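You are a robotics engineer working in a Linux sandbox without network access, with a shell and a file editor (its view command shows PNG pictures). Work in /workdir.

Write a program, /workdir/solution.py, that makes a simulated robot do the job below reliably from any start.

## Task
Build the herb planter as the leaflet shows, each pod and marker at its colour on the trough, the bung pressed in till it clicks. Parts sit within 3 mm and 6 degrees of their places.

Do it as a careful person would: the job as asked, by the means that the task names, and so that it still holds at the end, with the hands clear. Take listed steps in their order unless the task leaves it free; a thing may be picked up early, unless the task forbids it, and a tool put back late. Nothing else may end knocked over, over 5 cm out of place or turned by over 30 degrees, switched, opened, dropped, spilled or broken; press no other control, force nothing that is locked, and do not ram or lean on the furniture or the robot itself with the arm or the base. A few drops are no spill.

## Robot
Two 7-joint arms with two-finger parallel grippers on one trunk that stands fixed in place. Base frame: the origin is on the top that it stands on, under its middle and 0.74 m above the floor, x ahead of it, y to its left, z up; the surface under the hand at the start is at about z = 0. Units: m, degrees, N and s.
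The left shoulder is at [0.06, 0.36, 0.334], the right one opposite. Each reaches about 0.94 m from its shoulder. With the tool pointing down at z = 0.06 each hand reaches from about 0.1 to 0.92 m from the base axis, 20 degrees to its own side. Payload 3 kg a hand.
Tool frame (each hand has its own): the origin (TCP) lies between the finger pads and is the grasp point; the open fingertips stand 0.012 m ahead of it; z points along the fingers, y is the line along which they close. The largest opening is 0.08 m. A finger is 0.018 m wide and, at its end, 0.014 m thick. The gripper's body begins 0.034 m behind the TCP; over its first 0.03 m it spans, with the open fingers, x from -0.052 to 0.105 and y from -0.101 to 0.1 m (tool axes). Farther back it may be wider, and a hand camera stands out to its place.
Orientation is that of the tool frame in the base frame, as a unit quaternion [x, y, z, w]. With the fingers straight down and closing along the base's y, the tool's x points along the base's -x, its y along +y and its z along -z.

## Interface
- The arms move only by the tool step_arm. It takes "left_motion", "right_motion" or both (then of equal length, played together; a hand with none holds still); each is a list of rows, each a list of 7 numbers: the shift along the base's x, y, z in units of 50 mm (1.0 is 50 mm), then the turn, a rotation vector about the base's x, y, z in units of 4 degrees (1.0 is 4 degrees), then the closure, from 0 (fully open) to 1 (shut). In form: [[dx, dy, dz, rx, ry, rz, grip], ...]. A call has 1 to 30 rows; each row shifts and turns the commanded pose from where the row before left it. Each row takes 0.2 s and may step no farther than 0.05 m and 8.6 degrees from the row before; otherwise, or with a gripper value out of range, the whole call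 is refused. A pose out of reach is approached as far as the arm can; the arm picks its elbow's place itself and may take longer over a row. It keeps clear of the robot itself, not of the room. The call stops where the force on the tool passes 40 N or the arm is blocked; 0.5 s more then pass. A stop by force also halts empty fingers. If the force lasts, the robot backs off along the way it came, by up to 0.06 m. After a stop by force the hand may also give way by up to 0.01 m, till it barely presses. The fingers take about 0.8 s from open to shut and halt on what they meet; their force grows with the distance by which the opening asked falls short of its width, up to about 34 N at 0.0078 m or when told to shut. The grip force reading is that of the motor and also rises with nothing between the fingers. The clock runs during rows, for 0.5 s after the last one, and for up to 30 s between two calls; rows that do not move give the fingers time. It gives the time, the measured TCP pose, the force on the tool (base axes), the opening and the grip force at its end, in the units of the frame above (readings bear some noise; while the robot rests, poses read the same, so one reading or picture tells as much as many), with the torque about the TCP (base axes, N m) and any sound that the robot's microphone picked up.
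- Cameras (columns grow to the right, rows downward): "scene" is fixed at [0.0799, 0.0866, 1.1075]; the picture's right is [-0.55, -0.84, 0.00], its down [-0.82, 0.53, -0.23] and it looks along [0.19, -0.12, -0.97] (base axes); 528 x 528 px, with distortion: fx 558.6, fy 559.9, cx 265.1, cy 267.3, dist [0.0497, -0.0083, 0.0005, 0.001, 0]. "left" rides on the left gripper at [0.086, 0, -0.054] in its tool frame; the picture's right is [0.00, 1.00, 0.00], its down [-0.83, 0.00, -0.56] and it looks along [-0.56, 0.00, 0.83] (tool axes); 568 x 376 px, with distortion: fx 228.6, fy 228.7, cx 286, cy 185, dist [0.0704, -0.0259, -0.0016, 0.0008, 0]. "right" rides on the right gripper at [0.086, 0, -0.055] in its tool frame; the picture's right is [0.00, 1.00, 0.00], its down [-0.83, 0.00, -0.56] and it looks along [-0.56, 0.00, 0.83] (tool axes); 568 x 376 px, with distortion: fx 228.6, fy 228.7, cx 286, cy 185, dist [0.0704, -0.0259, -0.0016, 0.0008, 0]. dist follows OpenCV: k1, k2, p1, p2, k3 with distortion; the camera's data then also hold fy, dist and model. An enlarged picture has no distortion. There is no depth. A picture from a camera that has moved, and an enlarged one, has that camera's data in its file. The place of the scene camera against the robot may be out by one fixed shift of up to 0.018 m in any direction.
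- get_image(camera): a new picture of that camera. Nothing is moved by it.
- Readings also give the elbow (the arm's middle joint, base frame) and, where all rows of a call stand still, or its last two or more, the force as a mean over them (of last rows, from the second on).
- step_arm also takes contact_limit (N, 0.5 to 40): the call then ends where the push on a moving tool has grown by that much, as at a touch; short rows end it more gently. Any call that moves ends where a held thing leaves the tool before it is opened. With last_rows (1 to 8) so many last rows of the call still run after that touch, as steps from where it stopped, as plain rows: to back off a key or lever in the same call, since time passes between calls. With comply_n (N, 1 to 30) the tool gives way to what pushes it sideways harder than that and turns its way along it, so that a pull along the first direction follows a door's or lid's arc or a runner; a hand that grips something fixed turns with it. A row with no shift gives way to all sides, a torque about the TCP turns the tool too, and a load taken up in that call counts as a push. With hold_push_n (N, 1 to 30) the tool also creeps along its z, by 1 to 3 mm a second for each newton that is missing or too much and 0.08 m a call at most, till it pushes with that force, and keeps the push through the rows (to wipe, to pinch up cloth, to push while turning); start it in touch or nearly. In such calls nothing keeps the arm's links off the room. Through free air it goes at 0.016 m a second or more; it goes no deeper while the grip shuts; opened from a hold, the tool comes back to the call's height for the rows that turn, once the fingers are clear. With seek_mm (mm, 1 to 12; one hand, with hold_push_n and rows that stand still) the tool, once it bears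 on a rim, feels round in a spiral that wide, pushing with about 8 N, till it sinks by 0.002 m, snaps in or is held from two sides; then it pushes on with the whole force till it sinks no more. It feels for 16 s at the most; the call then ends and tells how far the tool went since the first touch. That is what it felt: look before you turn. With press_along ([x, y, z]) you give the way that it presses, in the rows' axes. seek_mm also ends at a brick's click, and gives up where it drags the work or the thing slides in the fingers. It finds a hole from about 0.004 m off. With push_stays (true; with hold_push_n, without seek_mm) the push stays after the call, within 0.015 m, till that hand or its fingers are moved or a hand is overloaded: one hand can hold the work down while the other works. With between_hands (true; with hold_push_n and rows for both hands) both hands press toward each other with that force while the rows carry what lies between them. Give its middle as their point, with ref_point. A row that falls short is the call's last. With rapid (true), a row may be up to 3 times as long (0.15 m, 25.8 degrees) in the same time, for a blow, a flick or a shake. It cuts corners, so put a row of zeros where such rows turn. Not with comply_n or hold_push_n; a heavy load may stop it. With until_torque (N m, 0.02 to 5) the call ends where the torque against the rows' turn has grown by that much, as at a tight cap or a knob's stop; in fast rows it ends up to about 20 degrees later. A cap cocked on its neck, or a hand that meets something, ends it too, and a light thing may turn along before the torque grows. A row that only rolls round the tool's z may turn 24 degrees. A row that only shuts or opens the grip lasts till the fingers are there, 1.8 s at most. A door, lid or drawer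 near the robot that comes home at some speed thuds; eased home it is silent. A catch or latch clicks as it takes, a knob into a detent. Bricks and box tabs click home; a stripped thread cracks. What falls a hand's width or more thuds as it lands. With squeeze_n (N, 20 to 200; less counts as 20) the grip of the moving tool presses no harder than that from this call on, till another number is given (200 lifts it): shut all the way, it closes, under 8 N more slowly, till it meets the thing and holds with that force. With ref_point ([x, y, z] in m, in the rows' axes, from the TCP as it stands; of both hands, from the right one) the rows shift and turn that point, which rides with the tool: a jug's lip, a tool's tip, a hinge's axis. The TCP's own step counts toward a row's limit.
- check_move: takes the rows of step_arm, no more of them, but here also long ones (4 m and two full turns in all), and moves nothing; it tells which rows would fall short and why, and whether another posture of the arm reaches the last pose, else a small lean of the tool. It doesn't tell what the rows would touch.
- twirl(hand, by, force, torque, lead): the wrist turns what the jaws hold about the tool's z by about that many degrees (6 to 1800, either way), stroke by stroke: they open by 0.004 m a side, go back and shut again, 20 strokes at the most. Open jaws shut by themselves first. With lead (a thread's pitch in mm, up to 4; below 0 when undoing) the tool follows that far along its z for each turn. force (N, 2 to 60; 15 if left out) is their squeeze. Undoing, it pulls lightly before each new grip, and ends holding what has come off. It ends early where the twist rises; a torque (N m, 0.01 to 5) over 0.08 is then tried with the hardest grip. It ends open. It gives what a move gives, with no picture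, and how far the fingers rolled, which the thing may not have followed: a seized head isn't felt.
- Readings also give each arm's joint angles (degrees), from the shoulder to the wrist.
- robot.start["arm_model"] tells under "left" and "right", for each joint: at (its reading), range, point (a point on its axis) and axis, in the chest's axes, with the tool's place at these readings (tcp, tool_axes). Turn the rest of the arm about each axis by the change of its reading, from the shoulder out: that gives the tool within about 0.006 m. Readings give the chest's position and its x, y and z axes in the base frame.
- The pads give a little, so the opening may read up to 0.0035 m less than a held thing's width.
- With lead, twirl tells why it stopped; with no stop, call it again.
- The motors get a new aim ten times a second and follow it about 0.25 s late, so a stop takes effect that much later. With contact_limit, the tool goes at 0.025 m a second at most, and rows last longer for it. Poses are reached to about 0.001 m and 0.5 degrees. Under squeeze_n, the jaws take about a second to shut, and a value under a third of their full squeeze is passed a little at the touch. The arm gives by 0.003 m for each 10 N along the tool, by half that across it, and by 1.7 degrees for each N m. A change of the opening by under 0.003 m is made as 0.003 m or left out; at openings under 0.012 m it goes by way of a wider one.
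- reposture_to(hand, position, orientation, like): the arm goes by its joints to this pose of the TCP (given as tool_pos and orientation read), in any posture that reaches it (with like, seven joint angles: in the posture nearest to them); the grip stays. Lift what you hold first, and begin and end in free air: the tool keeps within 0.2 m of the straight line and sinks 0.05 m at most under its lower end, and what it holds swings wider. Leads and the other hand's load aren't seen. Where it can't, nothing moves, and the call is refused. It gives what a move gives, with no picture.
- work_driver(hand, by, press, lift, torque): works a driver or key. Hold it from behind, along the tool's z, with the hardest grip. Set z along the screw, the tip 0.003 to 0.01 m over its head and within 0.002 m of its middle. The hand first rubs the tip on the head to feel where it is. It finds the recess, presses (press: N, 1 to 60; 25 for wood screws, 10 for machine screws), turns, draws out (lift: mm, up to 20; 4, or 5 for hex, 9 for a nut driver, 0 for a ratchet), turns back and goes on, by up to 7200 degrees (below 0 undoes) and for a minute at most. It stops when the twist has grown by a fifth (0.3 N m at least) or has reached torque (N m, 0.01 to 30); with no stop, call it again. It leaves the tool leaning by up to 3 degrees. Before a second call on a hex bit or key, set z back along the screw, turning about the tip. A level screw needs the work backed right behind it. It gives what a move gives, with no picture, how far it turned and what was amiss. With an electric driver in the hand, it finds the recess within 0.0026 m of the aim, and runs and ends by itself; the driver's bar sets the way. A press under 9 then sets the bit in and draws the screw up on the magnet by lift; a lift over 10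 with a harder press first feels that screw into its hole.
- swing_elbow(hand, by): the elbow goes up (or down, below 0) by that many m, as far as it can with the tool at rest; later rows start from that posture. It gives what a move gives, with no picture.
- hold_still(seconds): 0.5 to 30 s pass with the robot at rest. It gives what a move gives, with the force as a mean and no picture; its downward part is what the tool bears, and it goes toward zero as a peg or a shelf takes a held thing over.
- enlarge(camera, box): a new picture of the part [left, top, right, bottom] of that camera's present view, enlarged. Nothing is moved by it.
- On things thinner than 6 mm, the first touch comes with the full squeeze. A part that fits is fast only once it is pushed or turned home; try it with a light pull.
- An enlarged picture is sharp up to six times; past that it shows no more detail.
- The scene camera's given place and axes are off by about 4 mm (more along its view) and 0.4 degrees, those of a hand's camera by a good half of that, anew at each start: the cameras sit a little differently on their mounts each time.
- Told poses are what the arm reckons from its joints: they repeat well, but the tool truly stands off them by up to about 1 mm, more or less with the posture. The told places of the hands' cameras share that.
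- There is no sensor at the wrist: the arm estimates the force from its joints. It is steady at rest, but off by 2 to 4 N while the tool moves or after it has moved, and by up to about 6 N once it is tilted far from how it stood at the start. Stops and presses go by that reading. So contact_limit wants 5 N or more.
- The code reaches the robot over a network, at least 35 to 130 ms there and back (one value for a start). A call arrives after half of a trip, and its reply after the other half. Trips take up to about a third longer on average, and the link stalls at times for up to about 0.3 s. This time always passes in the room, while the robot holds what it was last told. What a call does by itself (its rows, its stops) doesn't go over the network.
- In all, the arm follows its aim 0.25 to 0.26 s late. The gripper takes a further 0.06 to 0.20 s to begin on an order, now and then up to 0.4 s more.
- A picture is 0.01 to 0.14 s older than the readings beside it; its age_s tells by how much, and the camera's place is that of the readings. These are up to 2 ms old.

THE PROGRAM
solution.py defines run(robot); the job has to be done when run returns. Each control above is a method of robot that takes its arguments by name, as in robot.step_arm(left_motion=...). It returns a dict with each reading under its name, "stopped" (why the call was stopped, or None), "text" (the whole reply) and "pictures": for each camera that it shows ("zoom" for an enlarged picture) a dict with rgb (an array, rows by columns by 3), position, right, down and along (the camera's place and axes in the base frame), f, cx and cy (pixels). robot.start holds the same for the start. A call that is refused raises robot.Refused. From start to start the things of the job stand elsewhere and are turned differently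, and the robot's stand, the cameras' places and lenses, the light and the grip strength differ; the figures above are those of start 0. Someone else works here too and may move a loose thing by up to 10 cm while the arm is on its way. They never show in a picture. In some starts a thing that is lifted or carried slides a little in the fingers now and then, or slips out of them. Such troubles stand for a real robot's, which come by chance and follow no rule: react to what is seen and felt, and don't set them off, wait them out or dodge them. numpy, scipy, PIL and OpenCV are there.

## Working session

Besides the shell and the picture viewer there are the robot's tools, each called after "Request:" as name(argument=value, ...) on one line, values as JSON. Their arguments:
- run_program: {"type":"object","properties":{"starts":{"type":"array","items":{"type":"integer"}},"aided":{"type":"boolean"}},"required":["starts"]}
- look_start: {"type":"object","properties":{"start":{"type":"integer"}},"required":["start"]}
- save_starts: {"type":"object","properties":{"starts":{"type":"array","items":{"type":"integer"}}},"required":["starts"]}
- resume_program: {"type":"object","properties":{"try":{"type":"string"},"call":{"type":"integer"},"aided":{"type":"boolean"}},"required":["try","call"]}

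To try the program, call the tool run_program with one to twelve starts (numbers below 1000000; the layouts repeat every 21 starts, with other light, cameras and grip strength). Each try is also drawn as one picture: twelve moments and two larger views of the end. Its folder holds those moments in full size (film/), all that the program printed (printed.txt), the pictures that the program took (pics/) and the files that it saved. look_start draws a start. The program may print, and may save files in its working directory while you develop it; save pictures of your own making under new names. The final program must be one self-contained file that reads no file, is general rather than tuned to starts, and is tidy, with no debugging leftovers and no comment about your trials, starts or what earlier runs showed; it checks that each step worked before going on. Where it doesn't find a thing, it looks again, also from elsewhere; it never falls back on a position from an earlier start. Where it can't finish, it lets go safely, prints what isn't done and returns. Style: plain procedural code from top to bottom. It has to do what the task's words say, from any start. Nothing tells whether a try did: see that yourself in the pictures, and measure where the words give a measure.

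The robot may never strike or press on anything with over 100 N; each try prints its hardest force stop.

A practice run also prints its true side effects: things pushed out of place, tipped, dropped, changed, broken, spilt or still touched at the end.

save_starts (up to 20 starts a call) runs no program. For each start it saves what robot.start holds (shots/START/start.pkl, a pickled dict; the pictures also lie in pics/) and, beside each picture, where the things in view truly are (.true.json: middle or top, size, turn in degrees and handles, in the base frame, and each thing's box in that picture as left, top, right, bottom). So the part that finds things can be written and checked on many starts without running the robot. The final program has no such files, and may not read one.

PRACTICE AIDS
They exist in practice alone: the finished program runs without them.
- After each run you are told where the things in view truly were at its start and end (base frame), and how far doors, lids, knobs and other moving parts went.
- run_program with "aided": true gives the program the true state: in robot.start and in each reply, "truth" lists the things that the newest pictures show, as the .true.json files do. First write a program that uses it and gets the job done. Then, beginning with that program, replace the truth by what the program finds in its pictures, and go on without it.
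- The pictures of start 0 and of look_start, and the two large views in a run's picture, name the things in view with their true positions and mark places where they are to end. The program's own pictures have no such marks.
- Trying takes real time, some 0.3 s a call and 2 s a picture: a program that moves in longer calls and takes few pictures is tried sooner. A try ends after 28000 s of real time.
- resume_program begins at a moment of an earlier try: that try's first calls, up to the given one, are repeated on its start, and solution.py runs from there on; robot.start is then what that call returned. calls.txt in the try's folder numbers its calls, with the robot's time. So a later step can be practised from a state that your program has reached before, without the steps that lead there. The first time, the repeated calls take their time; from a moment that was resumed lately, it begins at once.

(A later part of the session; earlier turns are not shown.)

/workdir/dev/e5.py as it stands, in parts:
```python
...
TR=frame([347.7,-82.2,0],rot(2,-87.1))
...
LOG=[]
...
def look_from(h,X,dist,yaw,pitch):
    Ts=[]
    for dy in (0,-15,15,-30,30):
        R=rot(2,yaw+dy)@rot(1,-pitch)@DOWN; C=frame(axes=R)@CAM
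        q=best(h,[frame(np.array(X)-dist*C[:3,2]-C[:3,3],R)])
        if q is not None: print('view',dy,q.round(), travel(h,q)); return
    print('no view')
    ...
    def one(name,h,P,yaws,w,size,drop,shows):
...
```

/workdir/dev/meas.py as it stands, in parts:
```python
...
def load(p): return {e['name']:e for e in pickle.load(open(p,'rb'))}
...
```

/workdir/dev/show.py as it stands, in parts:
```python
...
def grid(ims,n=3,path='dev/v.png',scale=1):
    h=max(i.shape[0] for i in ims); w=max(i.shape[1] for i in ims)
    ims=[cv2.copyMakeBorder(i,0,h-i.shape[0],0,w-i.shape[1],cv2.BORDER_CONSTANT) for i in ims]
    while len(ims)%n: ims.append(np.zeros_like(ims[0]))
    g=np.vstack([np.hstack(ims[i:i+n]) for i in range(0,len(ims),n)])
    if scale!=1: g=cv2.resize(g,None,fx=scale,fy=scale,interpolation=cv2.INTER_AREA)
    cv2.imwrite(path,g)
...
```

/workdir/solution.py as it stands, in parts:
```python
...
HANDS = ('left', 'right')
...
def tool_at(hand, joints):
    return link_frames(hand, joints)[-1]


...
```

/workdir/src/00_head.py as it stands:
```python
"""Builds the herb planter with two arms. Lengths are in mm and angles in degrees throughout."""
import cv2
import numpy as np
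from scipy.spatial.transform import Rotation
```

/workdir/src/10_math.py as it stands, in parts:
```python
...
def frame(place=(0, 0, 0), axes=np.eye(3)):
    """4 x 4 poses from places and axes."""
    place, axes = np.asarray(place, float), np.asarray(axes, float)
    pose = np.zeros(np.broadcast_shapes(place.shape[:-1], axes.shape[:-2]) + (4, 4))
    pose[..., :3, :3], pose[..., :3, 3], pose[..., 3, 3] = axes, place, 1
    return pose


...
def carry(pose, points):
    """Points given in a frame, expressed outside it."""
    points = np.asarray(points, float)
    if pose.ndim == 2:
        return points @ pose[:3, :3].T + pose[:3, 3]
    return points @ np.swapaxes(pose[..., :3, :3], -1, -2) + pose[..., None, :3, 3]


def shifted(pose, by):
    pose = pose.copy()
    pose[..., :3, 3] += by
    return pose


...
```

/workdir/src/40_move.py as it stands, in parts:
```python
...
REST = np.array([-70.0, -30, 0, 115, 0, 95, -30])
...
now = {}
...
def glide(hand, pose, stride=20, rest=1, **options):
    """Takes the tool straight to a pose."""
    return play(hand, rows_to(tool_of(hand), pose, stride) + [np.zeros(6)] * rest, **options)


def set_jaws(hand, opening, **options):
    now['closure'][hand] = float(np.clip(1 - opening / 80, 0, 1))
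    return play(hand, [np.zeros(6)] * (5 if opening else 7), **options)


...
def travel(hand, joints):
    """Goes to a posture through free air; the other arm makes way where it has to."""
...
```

```bash
cd /workdir && cat src/32_clear.py src/40_move.py src/50_cam.py
```

```text
# ---------------------------------------------------------------- keeping clear

# Balls (x, y, z, radius) that fill the links, in the frames of link_frames.
LINK_BALLS = [
    [(0, 0, -190, 62), (0, 0, -130, 62), (0, -35, -65, 62), (0, -65, 0, 64), (0, 0, 0, 64), (0, 65, 0, 64)],
    [(0, 35, 65, 62), (0, 0, 125, 62), (0, 0, 185, 62), (20, 0, 240, 62), (55, 35, 285, 58), (82, 55, 316, 60)],
    [(0, -55, 0, 60), (-40, -35, 40, 58), (-82, 0, 100, 60), (-82, 0, 160, 60)],
    [(0, 45, -180, 48), (0, 80, -130, 35), (0, 88, -80, 38), (0, 82, 0, 52), (0, 30, 0, 54)],
    [(0, 0, 0, 52), (-44, 0, 0, 48), (-88, 0, -35, 48), (-88, 0, 10, 48), (-88, 0, 55, 46)],
    [(0, 0, -135, 46), (0, -65, -125, 26), (0, 60, -112, 14), (0, 88, -105, 16)],
]
BALL_LINK = np.concatenate([[link] * len(balls) for link, balls in enumerate(LINK_BALLS)])
BALL_RADII = np.concatenate(LINK_BALLS)[:, 3]
PALM_BALLS = np.array(
    [(x, y, -42, 8) for x in (-12, 0, 12) for y in np.linspace(-92, 92, 19)]
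    + [(0, y, z, 21) for z in (-60, -82) for y in np.linspace(-81, 81, 11)]
    + [(x, y, -50, 6) for x in (-47, -36) for y in (-11, 0, 11)]
    + [(-41, y, z, 14) for y in (-5, 5) for z in (-62, -76)]
    + [(92, -8, -66, 20), (92, 8, -66, 20), (35, 0, -90, 9), (50, 0, -84, 9), (65, 0, -78, 9)], float)
FINGER_BALLS = np.array(
    [(x, y, 9, 3) for x in (-4, 0, 4) for y in (3, 7, 11.5)]
    + [(x, y, z, 3) for x in (-6.5, 0, 6.5) for y in (3, 11.5) for z in (6, 0, -5)]
    + [(x, y, z, 4) for x in (-7, 0, 7) for y, z in ((15, -12), (21, -20), (22, -28))]
    + [(x, y, z, 4) for x in (-7, 7) for y, z in ((12, -13), (17, -24))], float)
ROOM = ([box([-400, -1200, -100], [1000, 1200, 0]), box([-160, -35, 90], [82, 35, 150]),
         drum(52, 0, 100), box([-400, -35, 100], [30, 35, 450]), box([-400, -50, 450], [-40, 50, 1100])]
        + [drum(78, 0, 145, 60, y) for y in (-360, 360)]
        + [box([-100, y - 95, 0], [105, y + 95, 22]) for y in (-360, 360)]
        + [box([-100, y - 75, 0], [60, y + 75, 110]) for y in (-360, 360)])


def finger_balls(opening):
    one = FINGER_BALLS + [0, opening / 2, 0, 0]
    return np.vstack([one, one * [1, -1, 1, 1]])


def ball_gap(solids, poses, balls, cap=40):
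    """For each pose, the room between the balls that ride on it and the solids."""
    gaps = distance(solids, carry(poses, balls[:, :3]), cap + balls[:, 3].max()) - balls[:, 3]
    return np.minimum(gaps.min(-1), cap)


def arm_balls(hand, joints):
    frames = link_frames(hand, joints)
    centres = [carry(at, np.array(balls, float)[:, :3]) for at, balls in zip(frames, LINK_BALLS)]
    return np.concatenate(centres, -2), frames[-1]


def pair_gap(centres, radii, others, other_radii):
    apart = np.linalg.norm(centres[..., :, None, :] - others[..., None, :, :], axis=-1)
    return (apart - radii[:, None] - other_radii).min((-1, -2))


def arm_gap(hand, joints, solids, other_joints, load=None):
    """For each posture, the room between the arm's links and the room, the other arm and the arm itself."""
    centres, tools = arm_balls(hand, joints)
    moving = BALL_LINK > 0
    gap = (distance(solids, centres[:, moving], 110) - BALL_RADII[moving]).min(-1)
    hull = np.array([(0, y, -65, 42) for y in (-70, -25, 25, 70)] + [(92, 0, -66, 28), (-40, 0, -62, 24)]
                    + [(0, y, -10, 26) for y in (-42, 0, 42)], float)
    others, other_tool = arm_balls(OTHER[hand], other_joints)
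    others = np.vstack([others, carry(other_tool, hull[:, :3])])
    other_radii = np.concatenate([BALL_RADII, hull[:, 3]])
    if load is not None:
        hull = np.vstack([hull, load[::max(1, len(load) // 24)]])
    ends = np.concatenate([centres[:, BALL_LINK > 2], carry(tools, hull[:, :3])], 1)
    end_radii = np.concatenate([BALL_RADII[BALL_LINK > 2], hull[:, 3]])
    middle = (BALL_LINK == 1) | (BALL_LINK == 2)
    trunk = np.arange(len(BALL_LINK)) < 8
    return np.min([gap, pair_gap(ends, end_radii, others, other_radii),
                   pair_gap(centres[:, middle], BALL_RADII[middle], others, other_radii) - 15,
                   pair_gap(ends, end_radii, centres[:, trunk], BALL_RADII[trunk]) + 5], 0)


def posture_cost(hand, joints):
    """Low for a natural posture: elbow up, wrist not flipped, joints away from their ends."""
    elbow = link_frames(hand, joints)[2][..., 2, 3]
    room = np.minimum(joints - JOINT_LOW, JOINT_HIGH - joints)
    return ((np.maximum(0, 20 - room) ** 2).sum(-1) / 40 + np.maximum(0, 640 - elbow) / 30
            + np.abs(joints[..., [0, 2, 4]]).sum(-1) / 60 + np.maximum(0, 22 - joints[..., 3] + 30) / 3)


def joint_line(start, end):
    count = int(np.abs(end - start).sum() / 2.5) + 2
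    return start + np.linspace(0, 1, count)[:, None] * (end - start)


def line_is_free(hand, start, end, scene, margin):
    """Whether the arm, with its hand and load, passes from one posture to another with this margin."""
    joints = joint_line(start, end)
    tools = tool_at(hand, joints)
    if ball_gap(scene['solids'], tools, scene['balls']).min() < margin:
        return False
    return arm_gap(hand, joints[::2], scene['solids'], scene['other'], scene['load']).min() >= margin


def joint_route(hand, start, end, scene):
    """Postures to pass through from start to end, or None."""
    ends = np.array([start, end])
    room = min(ball_gap(scene['solids'], tool_at(hand, ends), scene['balls']).min(),
               arm_gap(hand, ends, scene['solids'], scene['other'], scene['load']).min())
    margin = min(14, room - 3)
    if line_is_free(hand, start, end, scene, margin):
        return [end]
    tools = tool_at(hand, ends)
    for rise in (30, 70, 120, 180):
        height = tools[:, 2, 3].max() + rise
        tracks = [follow(hand, q, [shifted(tool, UP * (height - tool[2, 3]) * k / 4) for k in range(1, 5)])
                  for q, tool in zip(ends, tools)]
        stops = [track[-1] for track in tracks if track is not None]
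        for middle in [[stop] for stop in stops] + [stops]:
            route = [start] + middle + [end]
            if all(line_is_free(hand, a, b, scene, margin) for a, b in zip(route, route[1:])):
                return route[1:]
    chance = np.random.default_rng(0)
    trees = [[[start]], [[end]]]
    for attempt in range(300):
        tree, far_tree = trees[attempt % 2], trees[1 - attempt % 2]
        aim = start + chance.random() * (end - start) + chance.normal(0, 15 + attempt / 6, 7)
        aim = np.clip(aim, JOINT_LOW + 8, JOINT_HIGH - 8)
        branch = min(tree, key=lambda path: np.abs(path[-1] - aim).sum())
        if not line_is_free(hand, branch[-1], aim, scene, margin):
            continue
        tree.append(branch + [aim])
        for path in sorted(far_tree, key=lambda path: np.abs(path[-1] - aim).sum())[:3]:
            if line_is_free(hand, aim, path[-1], scene, margin):
                route = tree[-1] + path[::-1]
                return (route if attempt % 2 == 0 else route[::-1])[1:]
    return None
# ---------------------------------------------------------------- moving

REST = np.array([-70.0, -30, 0, 115, 0, 95, -30])

# What is known at the moment: the robot's last readings, the hands' state and the things' poses.
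now = {}


def note(reply):
    if 'left_tool_pos' in reply:
        now['readings'] = reply
        now['seen tool'] = {}
    return reply


def reading(hand, name):
    return np.array(now['readings'][hand + '_' + name], float)


def joints_of(hand):
    return reading(hand, 'joint angles')


def opening_of(hand):
    return 1000 * float(reading(hand, 'opening'))


def tool_of(hand):
    """The tool's pose; a picture taken since the last move tells it more finely than the readings."""
    if hand in now['seen tool']:
        return now['seen tool'][hand]
    return frame(1000 * reading(hand, 'tool_pos') + now['tool offset'][hand],
                 Rotation.from_quat(reading(hand, 'orientation')).as_matrix())


def play(hand, rows, **options):
    """Runs rows of shifts (mm) and turns (degrees); gives the reason if they were stopped."""
    rows = [[float(v) for v in np.concatenate([row[:3] / 50, row[3:] / 4, [now['closure'][hand]]])] for row in rows]
    for first in range(0, len(rows), 30):
        reply = note(now['robot'].step_arm(**{hand + '_motion': rows[first:first + 30]}, **options))
        if reply['stopped']:
            return reply['stopped']
    return None


def rows_to(start, end, stride):
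    step = np.concatenate([end[:3, 3] - start[:3, 3], turn_between(start, end)])
    count = int(np.ceil(max(1, np.linalg.norm(step[:3]) / stride, np.linalg.norm(step[3:]) / 5)))
    return [step / count] * count


def glide(hand, pose, stride=20, rest=1, **options):
    """Takes the tool straight to a pose."""
    return play(hand, rows_to(tool_of(hand), pose, stride) + [np.zeros(6)] * rest, **options)


def set_jaws(hand, opening, **options):
    now['closure'][hand] = float(np.clip(1 - opening / 80, 0, 1))
    return play(hand, [np.zeros(6)] * (5 if opening else 7), **options)


def scene_for(hand, opening=None, other=None):
    """What a moving arm has to reckon with."""
    part = now['held'][hand]
    load = None if part is None else load_balls(part['kind'], part['in hand'])
    balls = [PALM_BALLS, finger_balls(opening_of(hand) if opening is None else opening)]
    return {'solids': solids_around(part), 'load': load, 'other': joints_of(OTHER[hand]) if other is None else other,
            'balls': np.vstack(balls + ([] if load is None else [load]))}


def swing(hand, joints):
    """Goes to a posture by the joints, in legs short enough for the tool to stay near a straight line."""
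    start = joints_of(hand)
    places = tool_at(hand, joint_line(start, joints))[:, :3, 3]
    chord = places[0] + np.linspace(0, 1, len(places))[:, None] * (places[-1] - places[0])
    if np.linalg.norm(places - chord, axis=1).max() > 150 or places[:, 2].min() < places[[0, -1], 2].min() - 30:
        return swing(hand, (start + joints) / 2) and swing(hand, joints)
    pose = tool_at(hand, joints)
    try:
        reply = note(now['robot'].reposture_to(hand=hand, position=(pose[:3, 3] / 1000).tolist(), like=joints.tolist(),
                                               orientation=Rotation.from_matrix(pose[:3, :3]).as_quat().tolist()))
    except now['robot'].Refused as refusal:
        print('The %s arm would not go there: %s' % (hand, refusal))
        return False
    return not reply['stopped']


def travel(hand, joints):
    """Goes to a posture through free air; the other arm makes way where it has to."""
    if np.abs(joints - joints_of(hand)).max() < 1:
        return True
    scene = scene_for(hand)
    in_the_way = arm_gap(hand, joint_line(joints_of(hand), joints)[::2], [], scene['other'], scene['load']).min() < 110
    if in_the_way and joints is not REST and np.abs(scene['other'] - REST).max() > 10:
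        travel(OTHER[hand], REST)
        scene = scene_for(hand)
    route = joint_route(hand, joints_of(hand), joints, scene)
    return route is not None and all(swing(hand, stop) for stop in route)


def best_posture(hand, poses, costs=None):
    """The handiest free posture that gives one of these tool poses, or None."""
    scene = scene_for(hand, other=REST)
    poses = np.array(poses)
    costs = np.zeros(len(poses)) if costs is None else np.array(costs, float)
    free = ball_gap(scene['solids'], poses, scene['balls']) > 17
    options = [(postures(hand, pose, np.arange(-197.0, 108, 8)), cost) for pose, cost in zip(poses[free], costs[free])]
    if not options:
        return None
    joints = np.concatenate([found for found, _ in options])
    costs = np.concatenate([np.full(len(found), cost) for found, cost in options])
    costs = costs + posture_cost(hand, joints) + np.abs(joints - joints_of(hand)).max(-1) / 60
    joints = joints[np.argsort(costs)][:400]
    joints = joints[joint_room(joints) > 4]
    if not len(joints):
        return None
    joints = joints[arm_gap(hand, joints, scene['solids'], REST, scene['load']) > 17]
    return joints[0] if len(joints) else None
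# ---------------------------------------------------------------- taking pictures

MOUNT = {hand: frame([85.65, 0, height], rot(2, 90) @ rot(0, -34.2)) for hand, height in (('left', -54.6), ('right', -53.7))}


def camera_of(view):
    return view['told'] @ now['camera fix'][view['hand']]


def project(view, points, camera=None):
    local = carry(inverse(camera_of(view) if camera is None else camera), points)
    return view['centre'] + view['f'] * local[..., :2] / np.maximum(local[..., 2:], 1e-3)


def rays(view, pixels):
    flat = (np.asarray(pixels, float) - view['centre']) / view['f']
    return unit(np.concatenate([flat, np.ones(flat.shape[:-1] + (1,))], -1) @ camera_of(view)[:3, :3].T)


def in_picture(view, pixels, border=2):
    return ((pixels > border) & (pixels < np.array(view['rgb'].shape[1::-1]) - 1 - border)).all(-1)


def make_view(hand, picture, opening):
    axes = Rotation.from_matrix(np.array([picture['right'], picture['down'], picture['along']]).T).as_matrix()
    told = frame(1000 * np.array(picture['position']), axes)
    return {'hand': hand, 'told': told, 'tool': told @ inverse(MOUNT[hand]), 'opening': opening, 'f': picture['f'],
            'centre': np.array([picture['cx'], picture['cy']]), 'rgb': np.asarray(picture['rgb'])}


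def photograph(hand, window):
    """An enlarged picture of a window (left, top, right, bottom) of a hand's camera."""
    picture = now['robot'].enlarge(camera=hand, box=[float(v) for v in window])['pictures']['zoom']
    view = make_view(hand, picture, opening_of(hand))
    now['seen tool'][hand] = view['tool']
    now['tool offset'][hand] = view['tool'][:3, 3] - 1000 * reading(hand, 'tool_pos')
    return view


def close_up(hand, points, spare=8):
    """A picture that just takes in these points, with some mm to spare."""
    lens = now['robot'].start['pictures'][hand]
    size = np.array(lens['rgb'].shape[1::-1], float)
    local = carry(inverse(tool_of(hand) @ MOUNT[hand] @ now['camera fix'][hand]), points)
    flat = np.clip(local[:, :2] / np.maximum(local[:, 2:], 10), -1.3, 1.3)
    square = (flat ** 2).sum(1, keepdims=True)
    pixels = [lens['cx'], lens['cy']] + lens['f'] * flat * (1 + lens['dist'][0] * square + lens['dist'][1] * square ** 2)
    low, high = np.clip(pixels.min(0), 0, size), np.clip(pixels.max(0), 0, size)
    extent = high - low + 2 * spare * lens['f'] / max(np.median(local[:, 2]), 60)
    half = size / 2 * np.clip((extent / size).max(), 1 / 6, 1)
    middle = np.clip((low + high) / 2, half, size - half)
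    return photograph(hand, np.concatenate([np.maximum(middle - half, 0), np.minimum(middle + half, size)]))


def wide_views(hand):
    """Two pictures that cover all that a hand's camera sees beyond its fingers."""
    height, width = now['robot'].start['pictures'][hand]['rgb'].shape[:2]
    return [photograph(hand, [left, 0, left + width * 2 // 3, height * 2 // 3]) for left in (0, width - width * 2 // 3)]


def aim_camera(hand, target, bearing, slant, reach, leeway=25):
    """Brings a hand's camera to look at a point: toward a bearing, slanting from the vertical, from a distance."""
    poses, costs = [], []
    for swerve in np.arange(-leeway, leeway + 1, 12.5 if leeway < 60 else 20):
        for lean, back in ((0, 0), (-10, 0), (10, 0), (0, 50), (-10, 50), (20, 50)):
            sight = rot(2, bearing + swerve) @ rot(1, -slant - lean) @ -UP
            axes = rot(2, bearing + swerve) @ rot(1, 21 - slant - lean) @ DOWN
            poses.append(frame(target - (reach + back) * sight - axes @ MOUNT[hand][:3, 3], axes))
            costs.append(3 * abs(swerve) / leeway + abs(lean) / 5 + back / 20)
    joints = best_posture(hand, poses, costs)
    if joints is None or not travel(hand, joints):
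        return False
    play(hand, [np.zeros(6)])
    return True
```

```bash
cd /workdir && cat dev/meas.py dev/show.py dev/e5.py dev/e6.py
```

```text
import numpy as np, cv2, pickle
from scipy.spatial.transform import Rotation as Rot
from scipy.ndimage import map_coordinates
import sys; sys.path.insert(0,'/workdir/dev')
from show import grid
def load(p): return {e['name']:e for e in pickle.load(open(p,'rb'))}
def rz(a): return Rot.from_euler('z',a,degrees=True).as_matrix()
def cam(p,cal=np.zeros(6)):
    R=np.array([p['right'],p['down'],p['along']]).T; R=Rot.from_matrix(R).as_matrix()
    return dict(p=np.array(p['position'])*1000+R@cal[:3],R=R@Rot.from_rotvec(cal[3:],degrees=True).as_matrix(),f=p['f'],fy=p.get('fy',p['f']),cx=p['cx'],cy=p['cy'],dist=p.get('dist'))
def proj(c,X):
    v=(X-c['p'])@c['R']; x=v[...,0]/v[...,2]; y=v[...,1]/v[...,2]
    if c['dist'] is not None:
        k1,k2,p1,p2,k3=c['dist']; r2=np.minimum(x*x+y*y,2.6); k=1+k1*r2+k2*r2*r2
        x,y=x*k+2*p1*x*y+p2*(r2+2*x*x),y*k+p1*(r2+2*y*y)+2*p2*x*y
    return np.stack([c['cx']+c['f']*x,c['cy']+c['fy']*y],-1)
def ray(c,uv):
    uv=np.array(uv,float); return np.stack([(uv[...,0]-c['cx'])/c['f'],(uv[...,1]-c['cy'])/c['fy'],np.ones(uv.shape[:-1])],-1)@c['R'].T
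def rectify(p,c,O,U,V,ur,vr,res,gridstep=10):
    u=np.arange(ur[0],ur[1],res); v=np.arange(vr[1],vr[0],-res)
    X=np.array(O)+u[None,:,None]*np.array(U)+v[:,None,None]*np.array(V)
    q=proj(c,X).astype(np.float32)
    im=cv2.remap(p['rgb'][:,:,::-1].copy(),q[...,0],q[...,1],cv2.INTER_CUBIC)
    if gridstep:
        o=im.copy()
        for a in np.arange(np.ceil(ur[0]/gridstep)*gridstep,ur[1],gridstep):
            x=int(round((a-ur[0])/res)); cv2.line(o,(x,0),(x,im.shape[0]),(0,255,255),1); 
        for a in np.arange(np.ceil(vr[0]/gridstep)*gridstep,vr[1],gridstep):
            y=int(round((vr[1]-a)/res)); cv2.line(o,(0,y),(im.shape[1],y),(0,255,255),1)
        im=cv2.addWeighted(im,.75,o,.25,0)
        for a in np.arange(np.ceil(ur[0]/gridstep/2)*gridstep*2,ur[1],gridstep*2): cv2.putText(im,'%d'%a,(int((a-ur[0])/res)-8,10),0,.35,(0,0,255),1)
        for a in np.arange(np.ceil(vr[0]/gridstep)*gridstep,vr[1],gridstep): cv2.putText(im,'%d'%a,(0,int((vr[1]-a)/res)+4),0,.35,(0,0,255),1)
    return im
def seg(a,b,n=12,m=0.08):
    a=np.array(a,float);b=np.array(b,float);t=np.linspace(m,1-m,n)[:,None]; d=(b-a)/np.linalg.norm(b-a)
    return a+t*(b-a),np.tile(d,(n,1))
def circ(c,r,n=24,a0=0,a1=360):
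    t=np.radians(a0+(np.arange(n)+.5)/n*(a1-a0)); return np.array(c)+r*np.stack([np.cos(t),np.sin(t),0*t],1),np.stack([-np.sin(t),np.cos(t),0*t],1)
def rect(c,a,b,n=12,m=None):
    x,y,z=c; P=[[x-a,y-b,z],[x+a,y-b,z],[x+a,y+b,z],[x-a,y+b,z]]
    return [seg(P[i],P[(i+1)%4],(n if i%2==0 else (m or n))) for i in range(4)]
def cat(L): return np.vstack([l[0] for l in L]),np.vstack([l[1] for l in L])
def search(img,q,n,rng):
    s=np.arange(-rng-1,rng+1.01,0.5); t=np.stack([-n[:,1],n[:,0]],1); pr=0
    for k in (-1.5,0,1.5):
        xy=(q[:,None]+s[None,:,None]*n[:,None]+k*t[:,None]).astype(np.float32)
        pr=pr+cv2.remap(img,xy[...,0],xy[...,1],cv2.INTER_LINEAR,borderMode=cv2.BORDER_REPLICATE)/3
    g=np.linalg.norm(pr[:,2:]-pr[:,:-2],axis=2); s=s[1:-1]
    i=np.argmax((g*np.exp(-.5*(s/rng)**2))[:,1:-1],1)+1; r=np.arange(len(q))
    a,b,c=g[r,i-1],g[r,i],g[r,i+1]; ok=(b>=a)&(b>=c)
    return s[i]+0.25*np.clip((a-c)/(a-2*b+c-1e-9),-2,2),b*ok
def fit(pics,model,x0,sig,ranges=(12,8,5,3,3,2),thr=3,verbose=True):
    """model(x,i)->cam,P,T[,vis]"""
    names=list(x0); x=np.array([x0[k] for k in names],float); xs=x.copy(); sg=np.array([sig.get(k,sig.get('*',5)) for k in names])
    D=lambda x:dict(zip(names,x))
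    imgs=[cv2.GaussianBlur(p['rgb'].astype(np.float32),(0,0),0.7) for p in pics]
    for rng in ranges:
        A=[]
        for i,p in enumerate(pics):
            m=model(D(x),i); c,P,T=m[:3]; q=proj(c,P); t=proj(c,P+.2*T)-q; t/=np.linalg.norm(t,axis=1)[:,None]; n=np.stack([-t[:,1],t[:,0]],1)
            ok=(q[:,0]>4)&(q[:,0]<imgs[i].shape[1]-5)&(q[:,1]>4)&(q[:,1]<imgs[i].shape[0]-5)
            if len(m)>3: ok&=m[3]
            s,g=search(imgs[i],q,n,rng); ok&=g>thr
            A.append((ok,(q+s[:,None]*n)[ok],n[ok]))
        def res(x): 
            o=[]
            for i,(ok,q,n) in enumerate(A):
                m=model(D(x),i); o.append(((proj(m[0],m[1][ok])-q)*n).sum(1))
            return np.concatenate(o)
        r0=res(x); J=np.stack([(res(x+1e-3*e)-r0)/1e-3 for e in np.eye(len(x))],1); dx=0*x
        for it in range(8):
            r=r0+J@dx; w=1/(1+(r/(rng/6+.1))**2)**2/.25
            H=J.T@(J*w[:,None])+np.diag(1/sg**2); dx=dx-np.linalg.solve(H,J.T@(w*r)+(x+dx-xs)/sg**2)
        x=x+dx
    if verbose:
        sd=np.sqrt(np.diag(np.linalg.inv(H)))
        print('n',len(r),'med',np.median(abs(r)).round(2),'inl',(abs(r)<1).mean().round(2),' '.join(f'{k}={v:.2f}'+(f'±{s:.2f}' if s>.05 else '') for k,v,s in zip(names,x,sd)))
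    return D(x)
def overlay(p,m,flip=True):
    im=p['rgb'][:,:,::-1].copy(); q=proj(m[0],m[1] if len(m)<4 else m[1][m[3]])
    for a in q:
        if abs(a).max()<5000: cv2.circle(im,(int(a[0]*16),int(a[1]*16)),14,(255,0,255),-1,cv2.LINE_AA,4)
    return im[::-1,::-1].copy() if flip else im
import pickle,sys,cv2,numpy as np
def grid(ims,n=3,path='dev/v.png',scale=1):
    h=max(i.shape[0] for i in ims); w=max(i.shape[1] for i in ims)
    ims=[cv2.copyMakeBorder(i,0,h-i.shape[0],0,w-i.shape[1],cv2.BORDER_CONSTANT) for i in ims]
    while len(ims)%n: ims.append(np.zeros_like(ims[0]))
    g=np.vstack([np.hstack(ims[i:i+n]) for i in range(0,len(ims),n)])
    if scale!=1: g=cv2.resize(g,None,fx=scale,fy=scale,interpolation=cv2.INTER_AREA)
    cv2.imwrite(path,g)
if __name__=='__main__':
    L={e['name']:e for e in pickle.load(open(sys.argv[1],'rb'))}
    ims=[]
    for n in sys.argv[2:]:
        im=L[n]['pic']['rgb'][::-1,::-1,::-1].copy(); cv2.putText(im,n,(5,20),0,.6,(0,255,255),2); ims.append(im)
    grid(ims,3 if len(ims)>4 else 2)
import pickle
TR=frame([347.7,-82.2,0],rot(2,-87.1))
SOL=placed(TR,[box([-400,-141,0],[385,158,10]),box([-165,-53,0],[165,53,72]),box([-165,100,0],[165,134,62]),('box',frame([0,290,130],rot(0,-20)),np.array([300,40,200.]))])
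TH={'post':drum(7,0,180,-355,72),'post2':drum(7,0,180,-290,72),'float':drum(7,0,110,-355,-28),'tube':drum(10,0,94,-355,-93)}
TH={k:placed(TR,[v])[0] for k,v in TH.items()}
TH.update(b1=drum(26,0,65,291,-340),b2=drum(26,0,65,221,-335),b3=drum(26,0,65,370,-299),d1=drum(30,0,63,258,-475),dome=drum(30,0,63,358,-452),d3=drum(30,0,63,489,-418),p1=drum(18,0,73,319,141),p2=drum(18,0,73,460,180),p3=drum(18,0,73,254,62))
def solids_around(p): return ROOM+SOL+[v for k,v in TH.items() if k!=now.get('skip')]
LOG=[]
CAM=frame([86,0,-54.5],np.array([[0,1,0],[-.8282,0,-.5605],[-.5605,0,.8282]]).T)
def zoom_at(h,name,X,size):
    v=carry(inverse(tool_of(h)@CAM),X); x,y=v[:2]/v[2]; r2=x*x+y*y; k=1+0.0704*r2-0.0259*r2*r2
    u,w=286+228.6*x*k,185+228.6*y*k; hw=min(283,max(47,228.6*size/v[2]/2)); hh=hw*376/568
    u=np.clip(u,hw,568-hw); w=np.clip(w,hh,376-hh)
    r=now['robot'].enlarge(camera=h,box=[float(b) for b in [u-hw,w-hh,u+hw,w+hh]])
    LOG.append(dict(name=name,hand=h,pic=r['pictures']['zoom'],read={k:v for k,v in now['readings'].items() if k!='pictures'}))
def best(h,poses,op=40,down=0):
    c=[]
    for T in poses:
        if ball_gap(solids_around(None),shifted(T,[0,0,-down]),PALM_BALLS)<3: continue
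        P=postures(h,T)
        if not len(P): continue
        P=P[arm_gap(h,P,solids_around(None),REST)>15]
        c+=[(k,q) for k,q in zip(posture_cost(h,P),P)]
    for k,q in sorted(c,key=lambda a:a[0]):
        T=tool_at(h,q); tr=follow(h,q,[shifted(T,[0,0,-down*k/4]) for k in range(1,5)])
        if tr is not None and arm_gap(h,tr,solids_around(None),REST).min()>10: return q
def look_from(h,X,dist,yaw,pitch):
    Ts=[]
    for dy in (0,-15,15,-30,30):
        R=rot(2,yaw+dy)@rot(1,-pitch)@DOWN; C=frame(axes=R)@CAM
        q=best(h,[frame(np.array(X)-dist*C[:3,2]-C[:3,3],R)])
        if q is not None: print('view',dy,q.round(), travel(h,q)); return
    print('no view')
def run(robot):
    now.update(robot=robot,closure={'left':0,'right':0},held={'left':None,'right':None}); note(robot.start)
    def one(name,h,P,yaws,w,size,drop,shows):
        o=OTHER[h]; now['skip']=name
        q=best(h,[frame(np.array(P)+[0,0,110],rot(2,y)@DOWN) for y in yaws],down=110); print(name,q)
        if q is None: return
        print(travel(h,q)); set_jaws(h,min(80,w+16)); T=frame(P,tool_at(h,q)[:3,:3]); glide(h,T)
        set_jaws(h,0,squeeze_n=20 if name!='bar' else 200); print(name,opening_of(h),reading(h,'contact_force'))
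        glide(h,shifted(T,[0,0,110])); print(reading(h,'contact_force'),reading(h,'moment')); zoom_at(h,name+'_own',tool_of(h)[:3,3]-[0,0,drop],size*1.2)
        H=np.array([400,-40,380.])
        for i,(yaws,dz) in enumerate(shows):
            qq=best(h,[frame(H+[0,0,dz],rot(2,y)@DOWN) for y in yaws]); print(travel(h,qq))
            if i==0: look_from(o,H-[0,0,drop],330,90 if o=='right' else -90,56)
            zoom_at(o,name+'_side%d'%i,H+[0,0,dz-drop],size)
        travel(o,REST)
        travel(h,q); glide(h,shifted(T,[0,0,30])); print(glide(h,T,stride=5,contact_limit=8))
        set_jaws(h,min(80,w+16)); glide(h,shifted(T,[0,0,110])); now['skip']=None
    travel('right',REST)
    look_from('left',[20,0,100],400,-150,20); zoom_at('left','mast',[20,0,100],700)
    travel('left',REST)
    W=lambda *a: carry(TR,a)
    A=range(0,360,15)
    one('float','right',W(-355,-28,106),A,11,190,45,[([90,-90],0)])
    one('tube','right',W(-355,-93,88),A,20,160,35,[([90,-90],0)])
    one('bung','left',[228,-249,29],A,30,70,8,[([90,-90],0),([90,-90],70)])
    one('dome','right',[358,-452,64],A,16,130,25,[([90,-90],0),([90,-90],90)])
    one('plate','right',[204,-101,26],[-11,169],58,260,8,[([90],0),([90],70)])
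    one('bar','right',W(118,117.3,62),[3,183],32,420,8,[([90,-90],0),([90,-90],70)])
    pickle.dump(LOG,open('log.pkl','wb'))
import pickle
def solids_around(p): return ROOM+[box([140,-600,0],[520,400,110]),box([320,80,0],[460,400,185]),box([520,-450,0],[800,300,200]),box([570,-450,0],[800,300,320])]
def run(robot):
    now.update(robot=robot,closure={'left':0,'right':0},held={'left':None,'right':None}); note(robot.start)
    now['camera fix']={h:np.eye(4) for h in HANDS}; now['tool offset']={h:np.zeros(3) for h in HANDS}
    V=[]
    T=np.array([x for x in robot.start['truth'] if 'trough' in x['name']][0]['centre'])*1000
    truth=robot.start['truth']
    travel('right',REST)
    for h,tgt,b,s,d in [('left',[330,-90,30],0,5,470),('left',T+[20,0,0],0,42,340),('left',T+[0,60,0],-90,12,400),('left',T+[-30,200,0],180,15,390),
                        ('right',T+[0,-250,0],0,25,400),('right',T+[0,-290,0],70,8,420),('right',T+[0,-40,0],100,30,380),('right',T+[-20,-230,0],180,15,400)]:
        ok=aim_camera(h,np.array(tgt,float),b,s,d); print(ok,end=' ')
        V.append(wide_views(h))
    pickle.dump((V,truth),open('survey.pkl','wb'))
```

```bash
cd /workdir && ls start0/pics shots/0 shots/0/pics && python3 -c "
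import json
t=json.load(open('shots/0/pics/000_scene.true.json'))
print(type(t), t.keys() if isinstance(t,dict) else len(t))
for x in (t['things'] if isinstance(t,dict) else t): print(x)
"
```

```text
shots/0:
pics
start.pkl

shots/0/pics:
000_left.json
000_left.png
000_left.true.json
000_right.json
000_right.png
000_right.true.json
000_scene.json
000_scene.png
000_scene.true.json

start0/pics:
000_left.json
000_left.png
000_right.json
000_right.png
000_scene.json
000_scene.png
<class 'dict'> dict_keys(['time_s', 'things'])
{'name': 'herb planter trough', 'centre': [0.348, -0.083, 0.041], 'size': [0.33, 0.105, 0.062], 'yaw': -87.0, 'tilt': 0, 'foot_top_z': [0.01, 0.072], 'box': [172, 157, 344, 304]}
{'name': 'pot plate', 'centre': [0.204, -0.101, 0.018], 'size': [0.2, 0.058, 0.015], 'yaw': 79.0, 'tilt': 0, 'foot_top_z': [0.01, 0.025], 'box': [255, 255, 361, 322]}
{'name': 'pot basket', 'centre': [0.291, -0.34, 0.038], 'size': [0.052, 0.052, 0.055], 'yaw': -77.0, 'tilt': 0, 'foot_top_z': [0.01, 0.065], 'box': [372, 168, 400, 199]}
{'name': 'seedling dome', 'centre': [0.258, -0.475, 0.037], 'size': [0.059, 0.059, 0.053], 'yaw': 178.0, 'tilt': 0, 'foot_top_z': [0.01, 0.063], 'box': [429, 148, 464, 183]}
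{'name': 'basil pod', 'centre': [0.319, 0.141, 0.042], 'size': [0.035, 0.035, 0.063], 'yaw': -87.0, 'tilt': 0, 'foot_top_z': [0.01, 0.073], 'box': [156, 294, 179, 315]}
{'name': 'basil marker', 'centre': [0.28, 0.204, 0.034], 'size': [0.034, 0.004, 0.046], 'yaw': -87.0, 'tilt': 0, 'foot_top_z': [0.011, 0.057], 'box': [141, 335, 159, 348]}
{'name': 'pot basket', 'centre': [0.221, -0.335, 0.038], 'size': [0.052, 0.052, 0.055], 'yaw': 93.0, 'tilt': 0, 'foot_top_z': [0.01, 0.065], 'box': [390, 197, 419, 228]}
{'name': 'seedling dome', 'centre': [0.358, -0.452, 0.037], 'size': [0.059, 0.059, 0.053], 'yaw': -9.0, 'tilt': 0, 'foot_top_z': [0.01, 0.063], 'box': [391, 116, 424, 150]}
{'name': 'thyme pod', 'centre': [0.46, 0.18, 0.042], 'size': [0.035, 0.035, 0.063], 'yaw': -155.0, 'tilt': 0, 'foot_top_z': [0.01, 0.073], 'box': [99, 243, 124, 267]}
{'name': 'thyme marker', 'centre': [0.335, 0.207, 0.034], 'size': [0.034, 0.004, 0.046], 'yaw': -87.0, 'tilt': 0, 'foot_top_z': [0.011, 0.057], 'box': [124, 310, 143, 325]}
{'name': 'pot basket', 'centre': [0.37, -0.299, 0.038], 'size': [0.052, 0.052, 0.055], 'yaw': 141.0, 'tilt': 0, 'foot_top_z': [0.01, 0.065], 'box': [331, 147, 359, 179]}
{'name': 'seedling dome', 'centre': [0.489, -0.418, 0.037], 'size': [0.059, 0.059, 0.053], 'yaw': -102.0, 'tilt': 0, 'foot_top_z': [0.01, 0.063], 'box': [341, 87, 372, 110]}
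{'name': 'chives pod', 'centre': [0.254, 0.062, 0.042], 'size': [0.035, 0.035, 0.063], 'yaw': -102.0, 'tilt': 0, 'foot_top_z': [0.01, 0.073], 'box': [212, 299, 231, 321]}
{'name': 'chives marker', 'centre': [0.225, 0.201, 0.034], 'size': [0.034, 0.004, 0.046], 'yaw': -87.0, 'tilt': 0, 'foot_top_z': [0.011, 0.057], 'box': [157, 359, 176, 372]}
{'name': 'gauge tube', 'centre': [0.237, 0.267, 0.052], 'size': [0.02, 0.02, 0.084], 'yaw': -87.0, 'tilt': 0, 'foot_top_z': [0.01, 0.094], 'box': [120, 374, 141, 386]}
{'name': 'level float', 'centre': [0.302, 0.27, 0.06], 'size': [0.013, 0.013, 0.1], 'yaw': -87.0, 'tilt': 0, 'foot_top_z': [0.01, 0.11], 'box': [99, 344, 119, 356]}
```

View /workdir/start0/pics/000_scene.png

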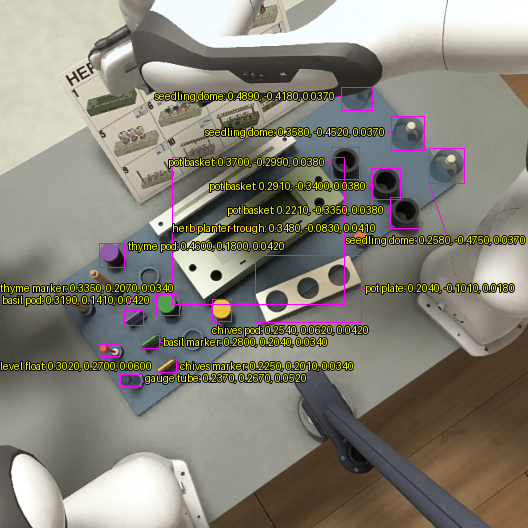

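```bash
cd /workdir && cat > dev/sv.py <<'E'
import pickle,sys,cv2,numpy as np
sys.path.insert(0,'dev')
from show import grid
V,t=pickle.load(open(f'runs/012_start{sys.argv[1]}/survey.pkl','rb'))
ims=[]
for i in map(int,sys.argv[2:]):
    a,b=V[i]
    w=np.hstack([a['rgb'][:,:426],b['rgb'][:,142:]])
    im=w[::-1,::-1,::-1].copy(); cv2.putText(im,str(i),(5,20),0,.6,(0,255,255),2); ims.append(im)
grid(ims,2)
E
python3 dev/sv.py 0 0 1 2 3 4 5 6 7
```

```text
(no output)
```

View /workdir/dev/v.png

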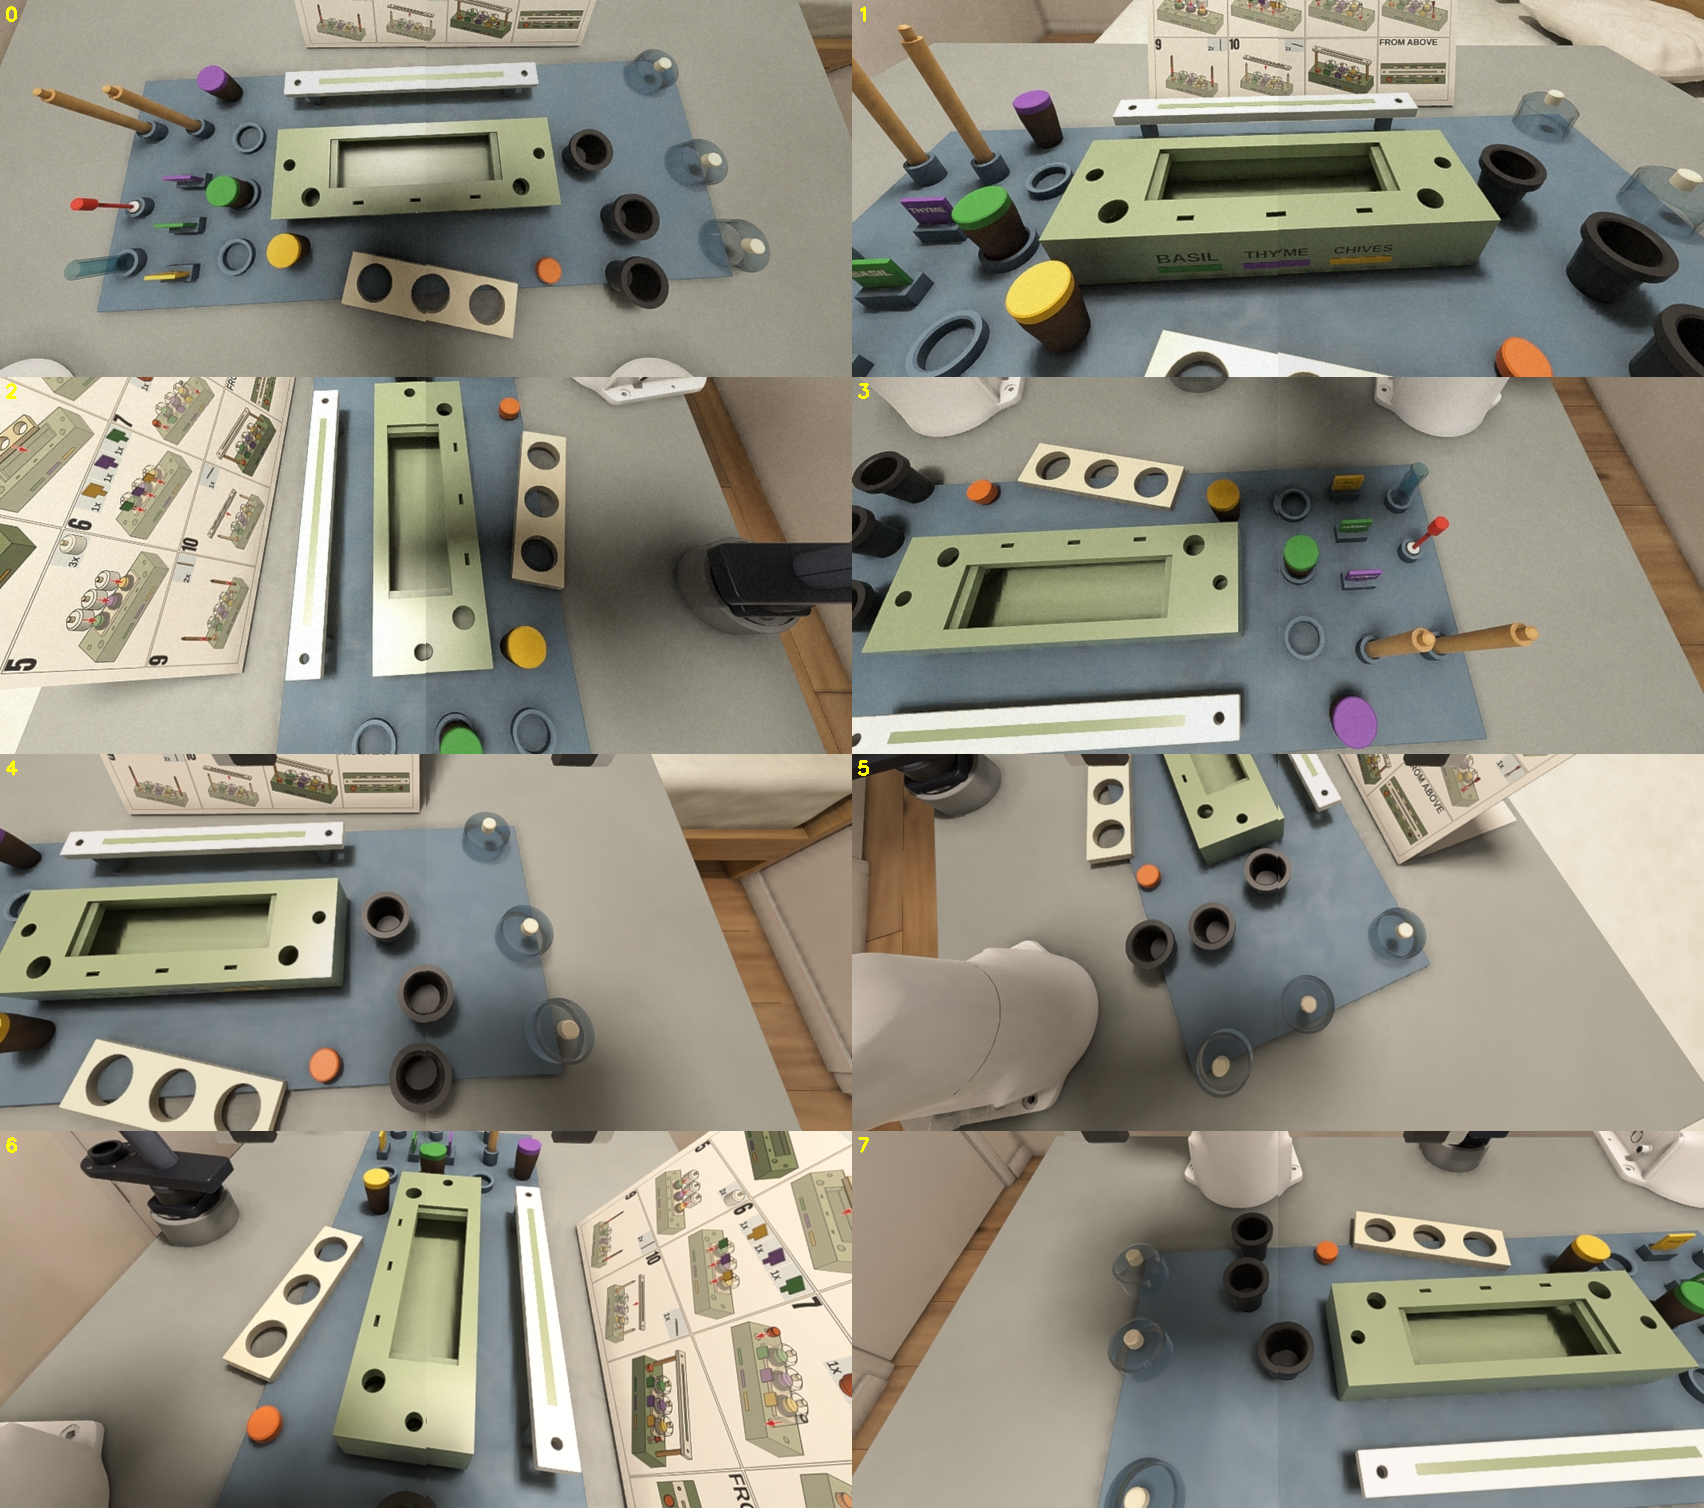

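```bash
cd /workdir && python3 - <<'E'
s=open('dev/e5.py').read()
a=s.index("    travel('right',REST)\n    look_from('left',[20,0,100]")
s=s[:a]+'''    now['camera fix']={h:np.eye(4) for h in HANDS}; now['tool offset']={h:np.zeros(3) for h in HANDS}
    travel('left',REST)
    W=lambda *a: carry(TR,a)
    A=range(0,360,15)
    try:
        one('plate','right',[204,-101,26],[79,-101],58,260,8,[([90],0),([90],70),([0],70)])
        one('dome','right',[358,-452,64],A,16,130,25,[([90,-90],0),([90,-90],90)])
        one('bar','right',W(118,117.3,62),[93,-87],32,420,8,[([90,-90],0),([90,-90],70)])
    finally:
        pickle.dump(LOG,open('log.pkl','wb'))
'''
s=s.replace("print(travel(h,q)); set_jaws(h,min(80,w+16)); T=frame(P,tool_at(h,q)[:3,:3]); glide(h,T)","assert travel(h,q); set_jaws(h,min(80,w+16)); T=frame(P,tool_at(h,q)[:3,:3]); glide(h,shifted(T,[0,0,25])); print(glide(h,T,stride=5,contact_limit=10))")
s=s.replace("print(travel(h,qq))","print(qq is not None and travel(h,qq))").replace("travel(h,q); glide(h,shifted(T,[0,0,30]))","assert travel(h,q); glide(h,shifted(T,[0,0,30]))")
s=s.replace("LOG=[]","LOG=[]\ndef load_balls(a,b): return None")
open('dev/e7.py','w').write(s)
E
cat src/00_head.py src/10_math.py src/3[02]*.py src/40_move.py dev/e7.py > solution.py
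```

```text
(no output)
```

Request:
run_program(starts=[0], aided=true)

```text
start 0: the program ran to its end; ended at 91 s after 45 calls; force stops 0; side effects: none; picture: runs/013_start0/film.png
truly, at the start (base frame, m): herb planter trough middle [0.348, -0.083, 0.041], turned -87.0 degrees; pot plate middle [0.204, -0.101, 0.018], turned 79.0 degrees; pot basket middle [0.291, -0.34, 0.038], turned -77.0 degrees; seedling dome middle [0.258, -0.475, 0.037], turned 178.0 degrees; basil pod middle [0.319, 0.141, 0.042], turned -87.0 degrees; basil marker middle [0.28, 0.204, 0.034], turned -87.0 degrees; pot basket middle [0.221, -0.335, 0.038], turned 93.0 degrees; seedling dome middle [0.358, -0.452, 0.037], turned -9.0 degrees; thyme pod middle [0.46, 0.18, 0.042], turned -155.0 degrees; thyme marker middle [0.335, 0.207, 0.034], turned -87.0 degrees; pot basket middle [0.37, -0.299, 0.038], turned 141.0 degrees; seedling dome middle [0.489, -0.418, 0.037], turned -102.0 degrees; chives pod middle [0.254, 0.062, 0.042], turned -102.0 degrees; chives marker middle [0.225, 0.201, 0.034], turned -87.0 degrees; gauge tube middle [0.237, 0.267, 0.052], turned -87.0 degrees; level float middle [0.302, 0.27, 0.06], turned -87.0 degrees
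truly, at the end (base frame, m): herb planter trough middle [0.348, -0.083, 0.041], turned -87.0 degrees; pot plate middle [0.204, -0.101, 0.018], turned 79.0 degrees; pot basket middle [0.291, -0.34, 0.038], turned -77.0 degrees; seedling dome middle [0.258, -0.475, 0.037], turned 178.0 degrees; basil pod middle [0.319, 0.141, 0.042], turned -87.0 degrees; basil marker middle [0.28, 0.204, 0.034], turned -87.0 degrees; pot basket middle [0.221, -0.335, 0.038], turned 93.0 degrees; seedling dome middle [0.358, -0.452, 0.037], turned -8.0 degrees; thyme pod middle [0.46, 0.18, 0.042], turned -155.0 degrees; thyme marker middle [0.335, 0.207, 0.034], turned -87.0 degrees; pot basket middle [0.37, -0.299, 0.038], turned 141.0 degrees; chives pod middle [0.254, 0.062, 0.042], turned -102.0 degrees; chives marker middle [0.225, 0.201, 0.034], turned -87.0 degrees; gauge tube middle [0.237, 0.267, 0.052], turned -87.0 degrees; level float middle [0.302, 0.27, 0.06], turned -87.0 degrees; lamp post middle [0.405, 0.211, 0.095], turned -87.0 degrees
plate None
dome [  14.62764167  -29.57917668  -39.65767064  169.75656686  -30.79258669
   37.97940575 -101.        ]
None
dome 15.2 [-0.9  1.2  0.4]
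[-0.6  0.2 -1.3] [ 0.06 -0.07 -0.16]
True
view 0 [  -4.  -37.    5.  153.   62.   77. -113.] True
True
None
bar [-19.31840102  -2.30580337  41.62801258 147.92782073   2.75184058
  33.82668203 -73.        ]
None
bar 31.8 [-1.2  1.   0.8]
[-0.7  1.1 -2.4] [-0.1  -0.12 -0.18]
True
view 0 [   4.  -38.   -2.  152.   58.   74. -109.] True
True
None
```

```bash
cd /workdir && python3 dev/show.py runs/013_start0/log.pkl dome_own dome_side0 dome_side1 bar_own bar_side0 bar_side1; cat runs/013_start0/calls.txt | cut -c1-150 | head -60
```

```text
1 2.8 s reposture_to
2 6.8 s reposture_to
3 8.8 s step_arm
4 10.6 s step_arm
5 12.5 s step_arm
6 15.3 s step_arm
7 17.4 s step_arm
8 17.5 s enlarge
9 20.7 s reposture_to
10 23.6 s reposture_to
11 25.8 s reposture_to
12 28.5 s reposture_to
13 28.6 s enlarge
14 31.7 s reposture_to
15 34.0 s reposture_to
16 36.9 s reposture_to
17 37.0 s enlarge
18 37.7 s reposture_to
19 40.8 s reposture_to
20 42.5 s step_arm
21 44.7 s step_arm
22 46.5 s step_arm
23 48.7 s step_arm
24 52.0 s reposture_to
25 53.9 s step_arm
26 55.7 s step_arm
27 57.5 s step_arm
28 59.8 s step_arm
29 61.8 s step_arm
30 61.8 s enlarge
31 64.3 s reposture_to
32 66.5 s reposture_to
33 68.8 s reposture_to
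34 71.6 s reposture_to
35 71.6 s enlarge
36 74.5 s reposture_to
37 77.4 s reposture_to
38 79.7 s reposture_to
39 79.8 s enlarge
40 80.6 s reposture_to
41 83.5 s reposture_to
42 85.2 s step_arm
43 87.2 s step_arm
44 89.4 s step_arm
45 91.4 s step_arm
```

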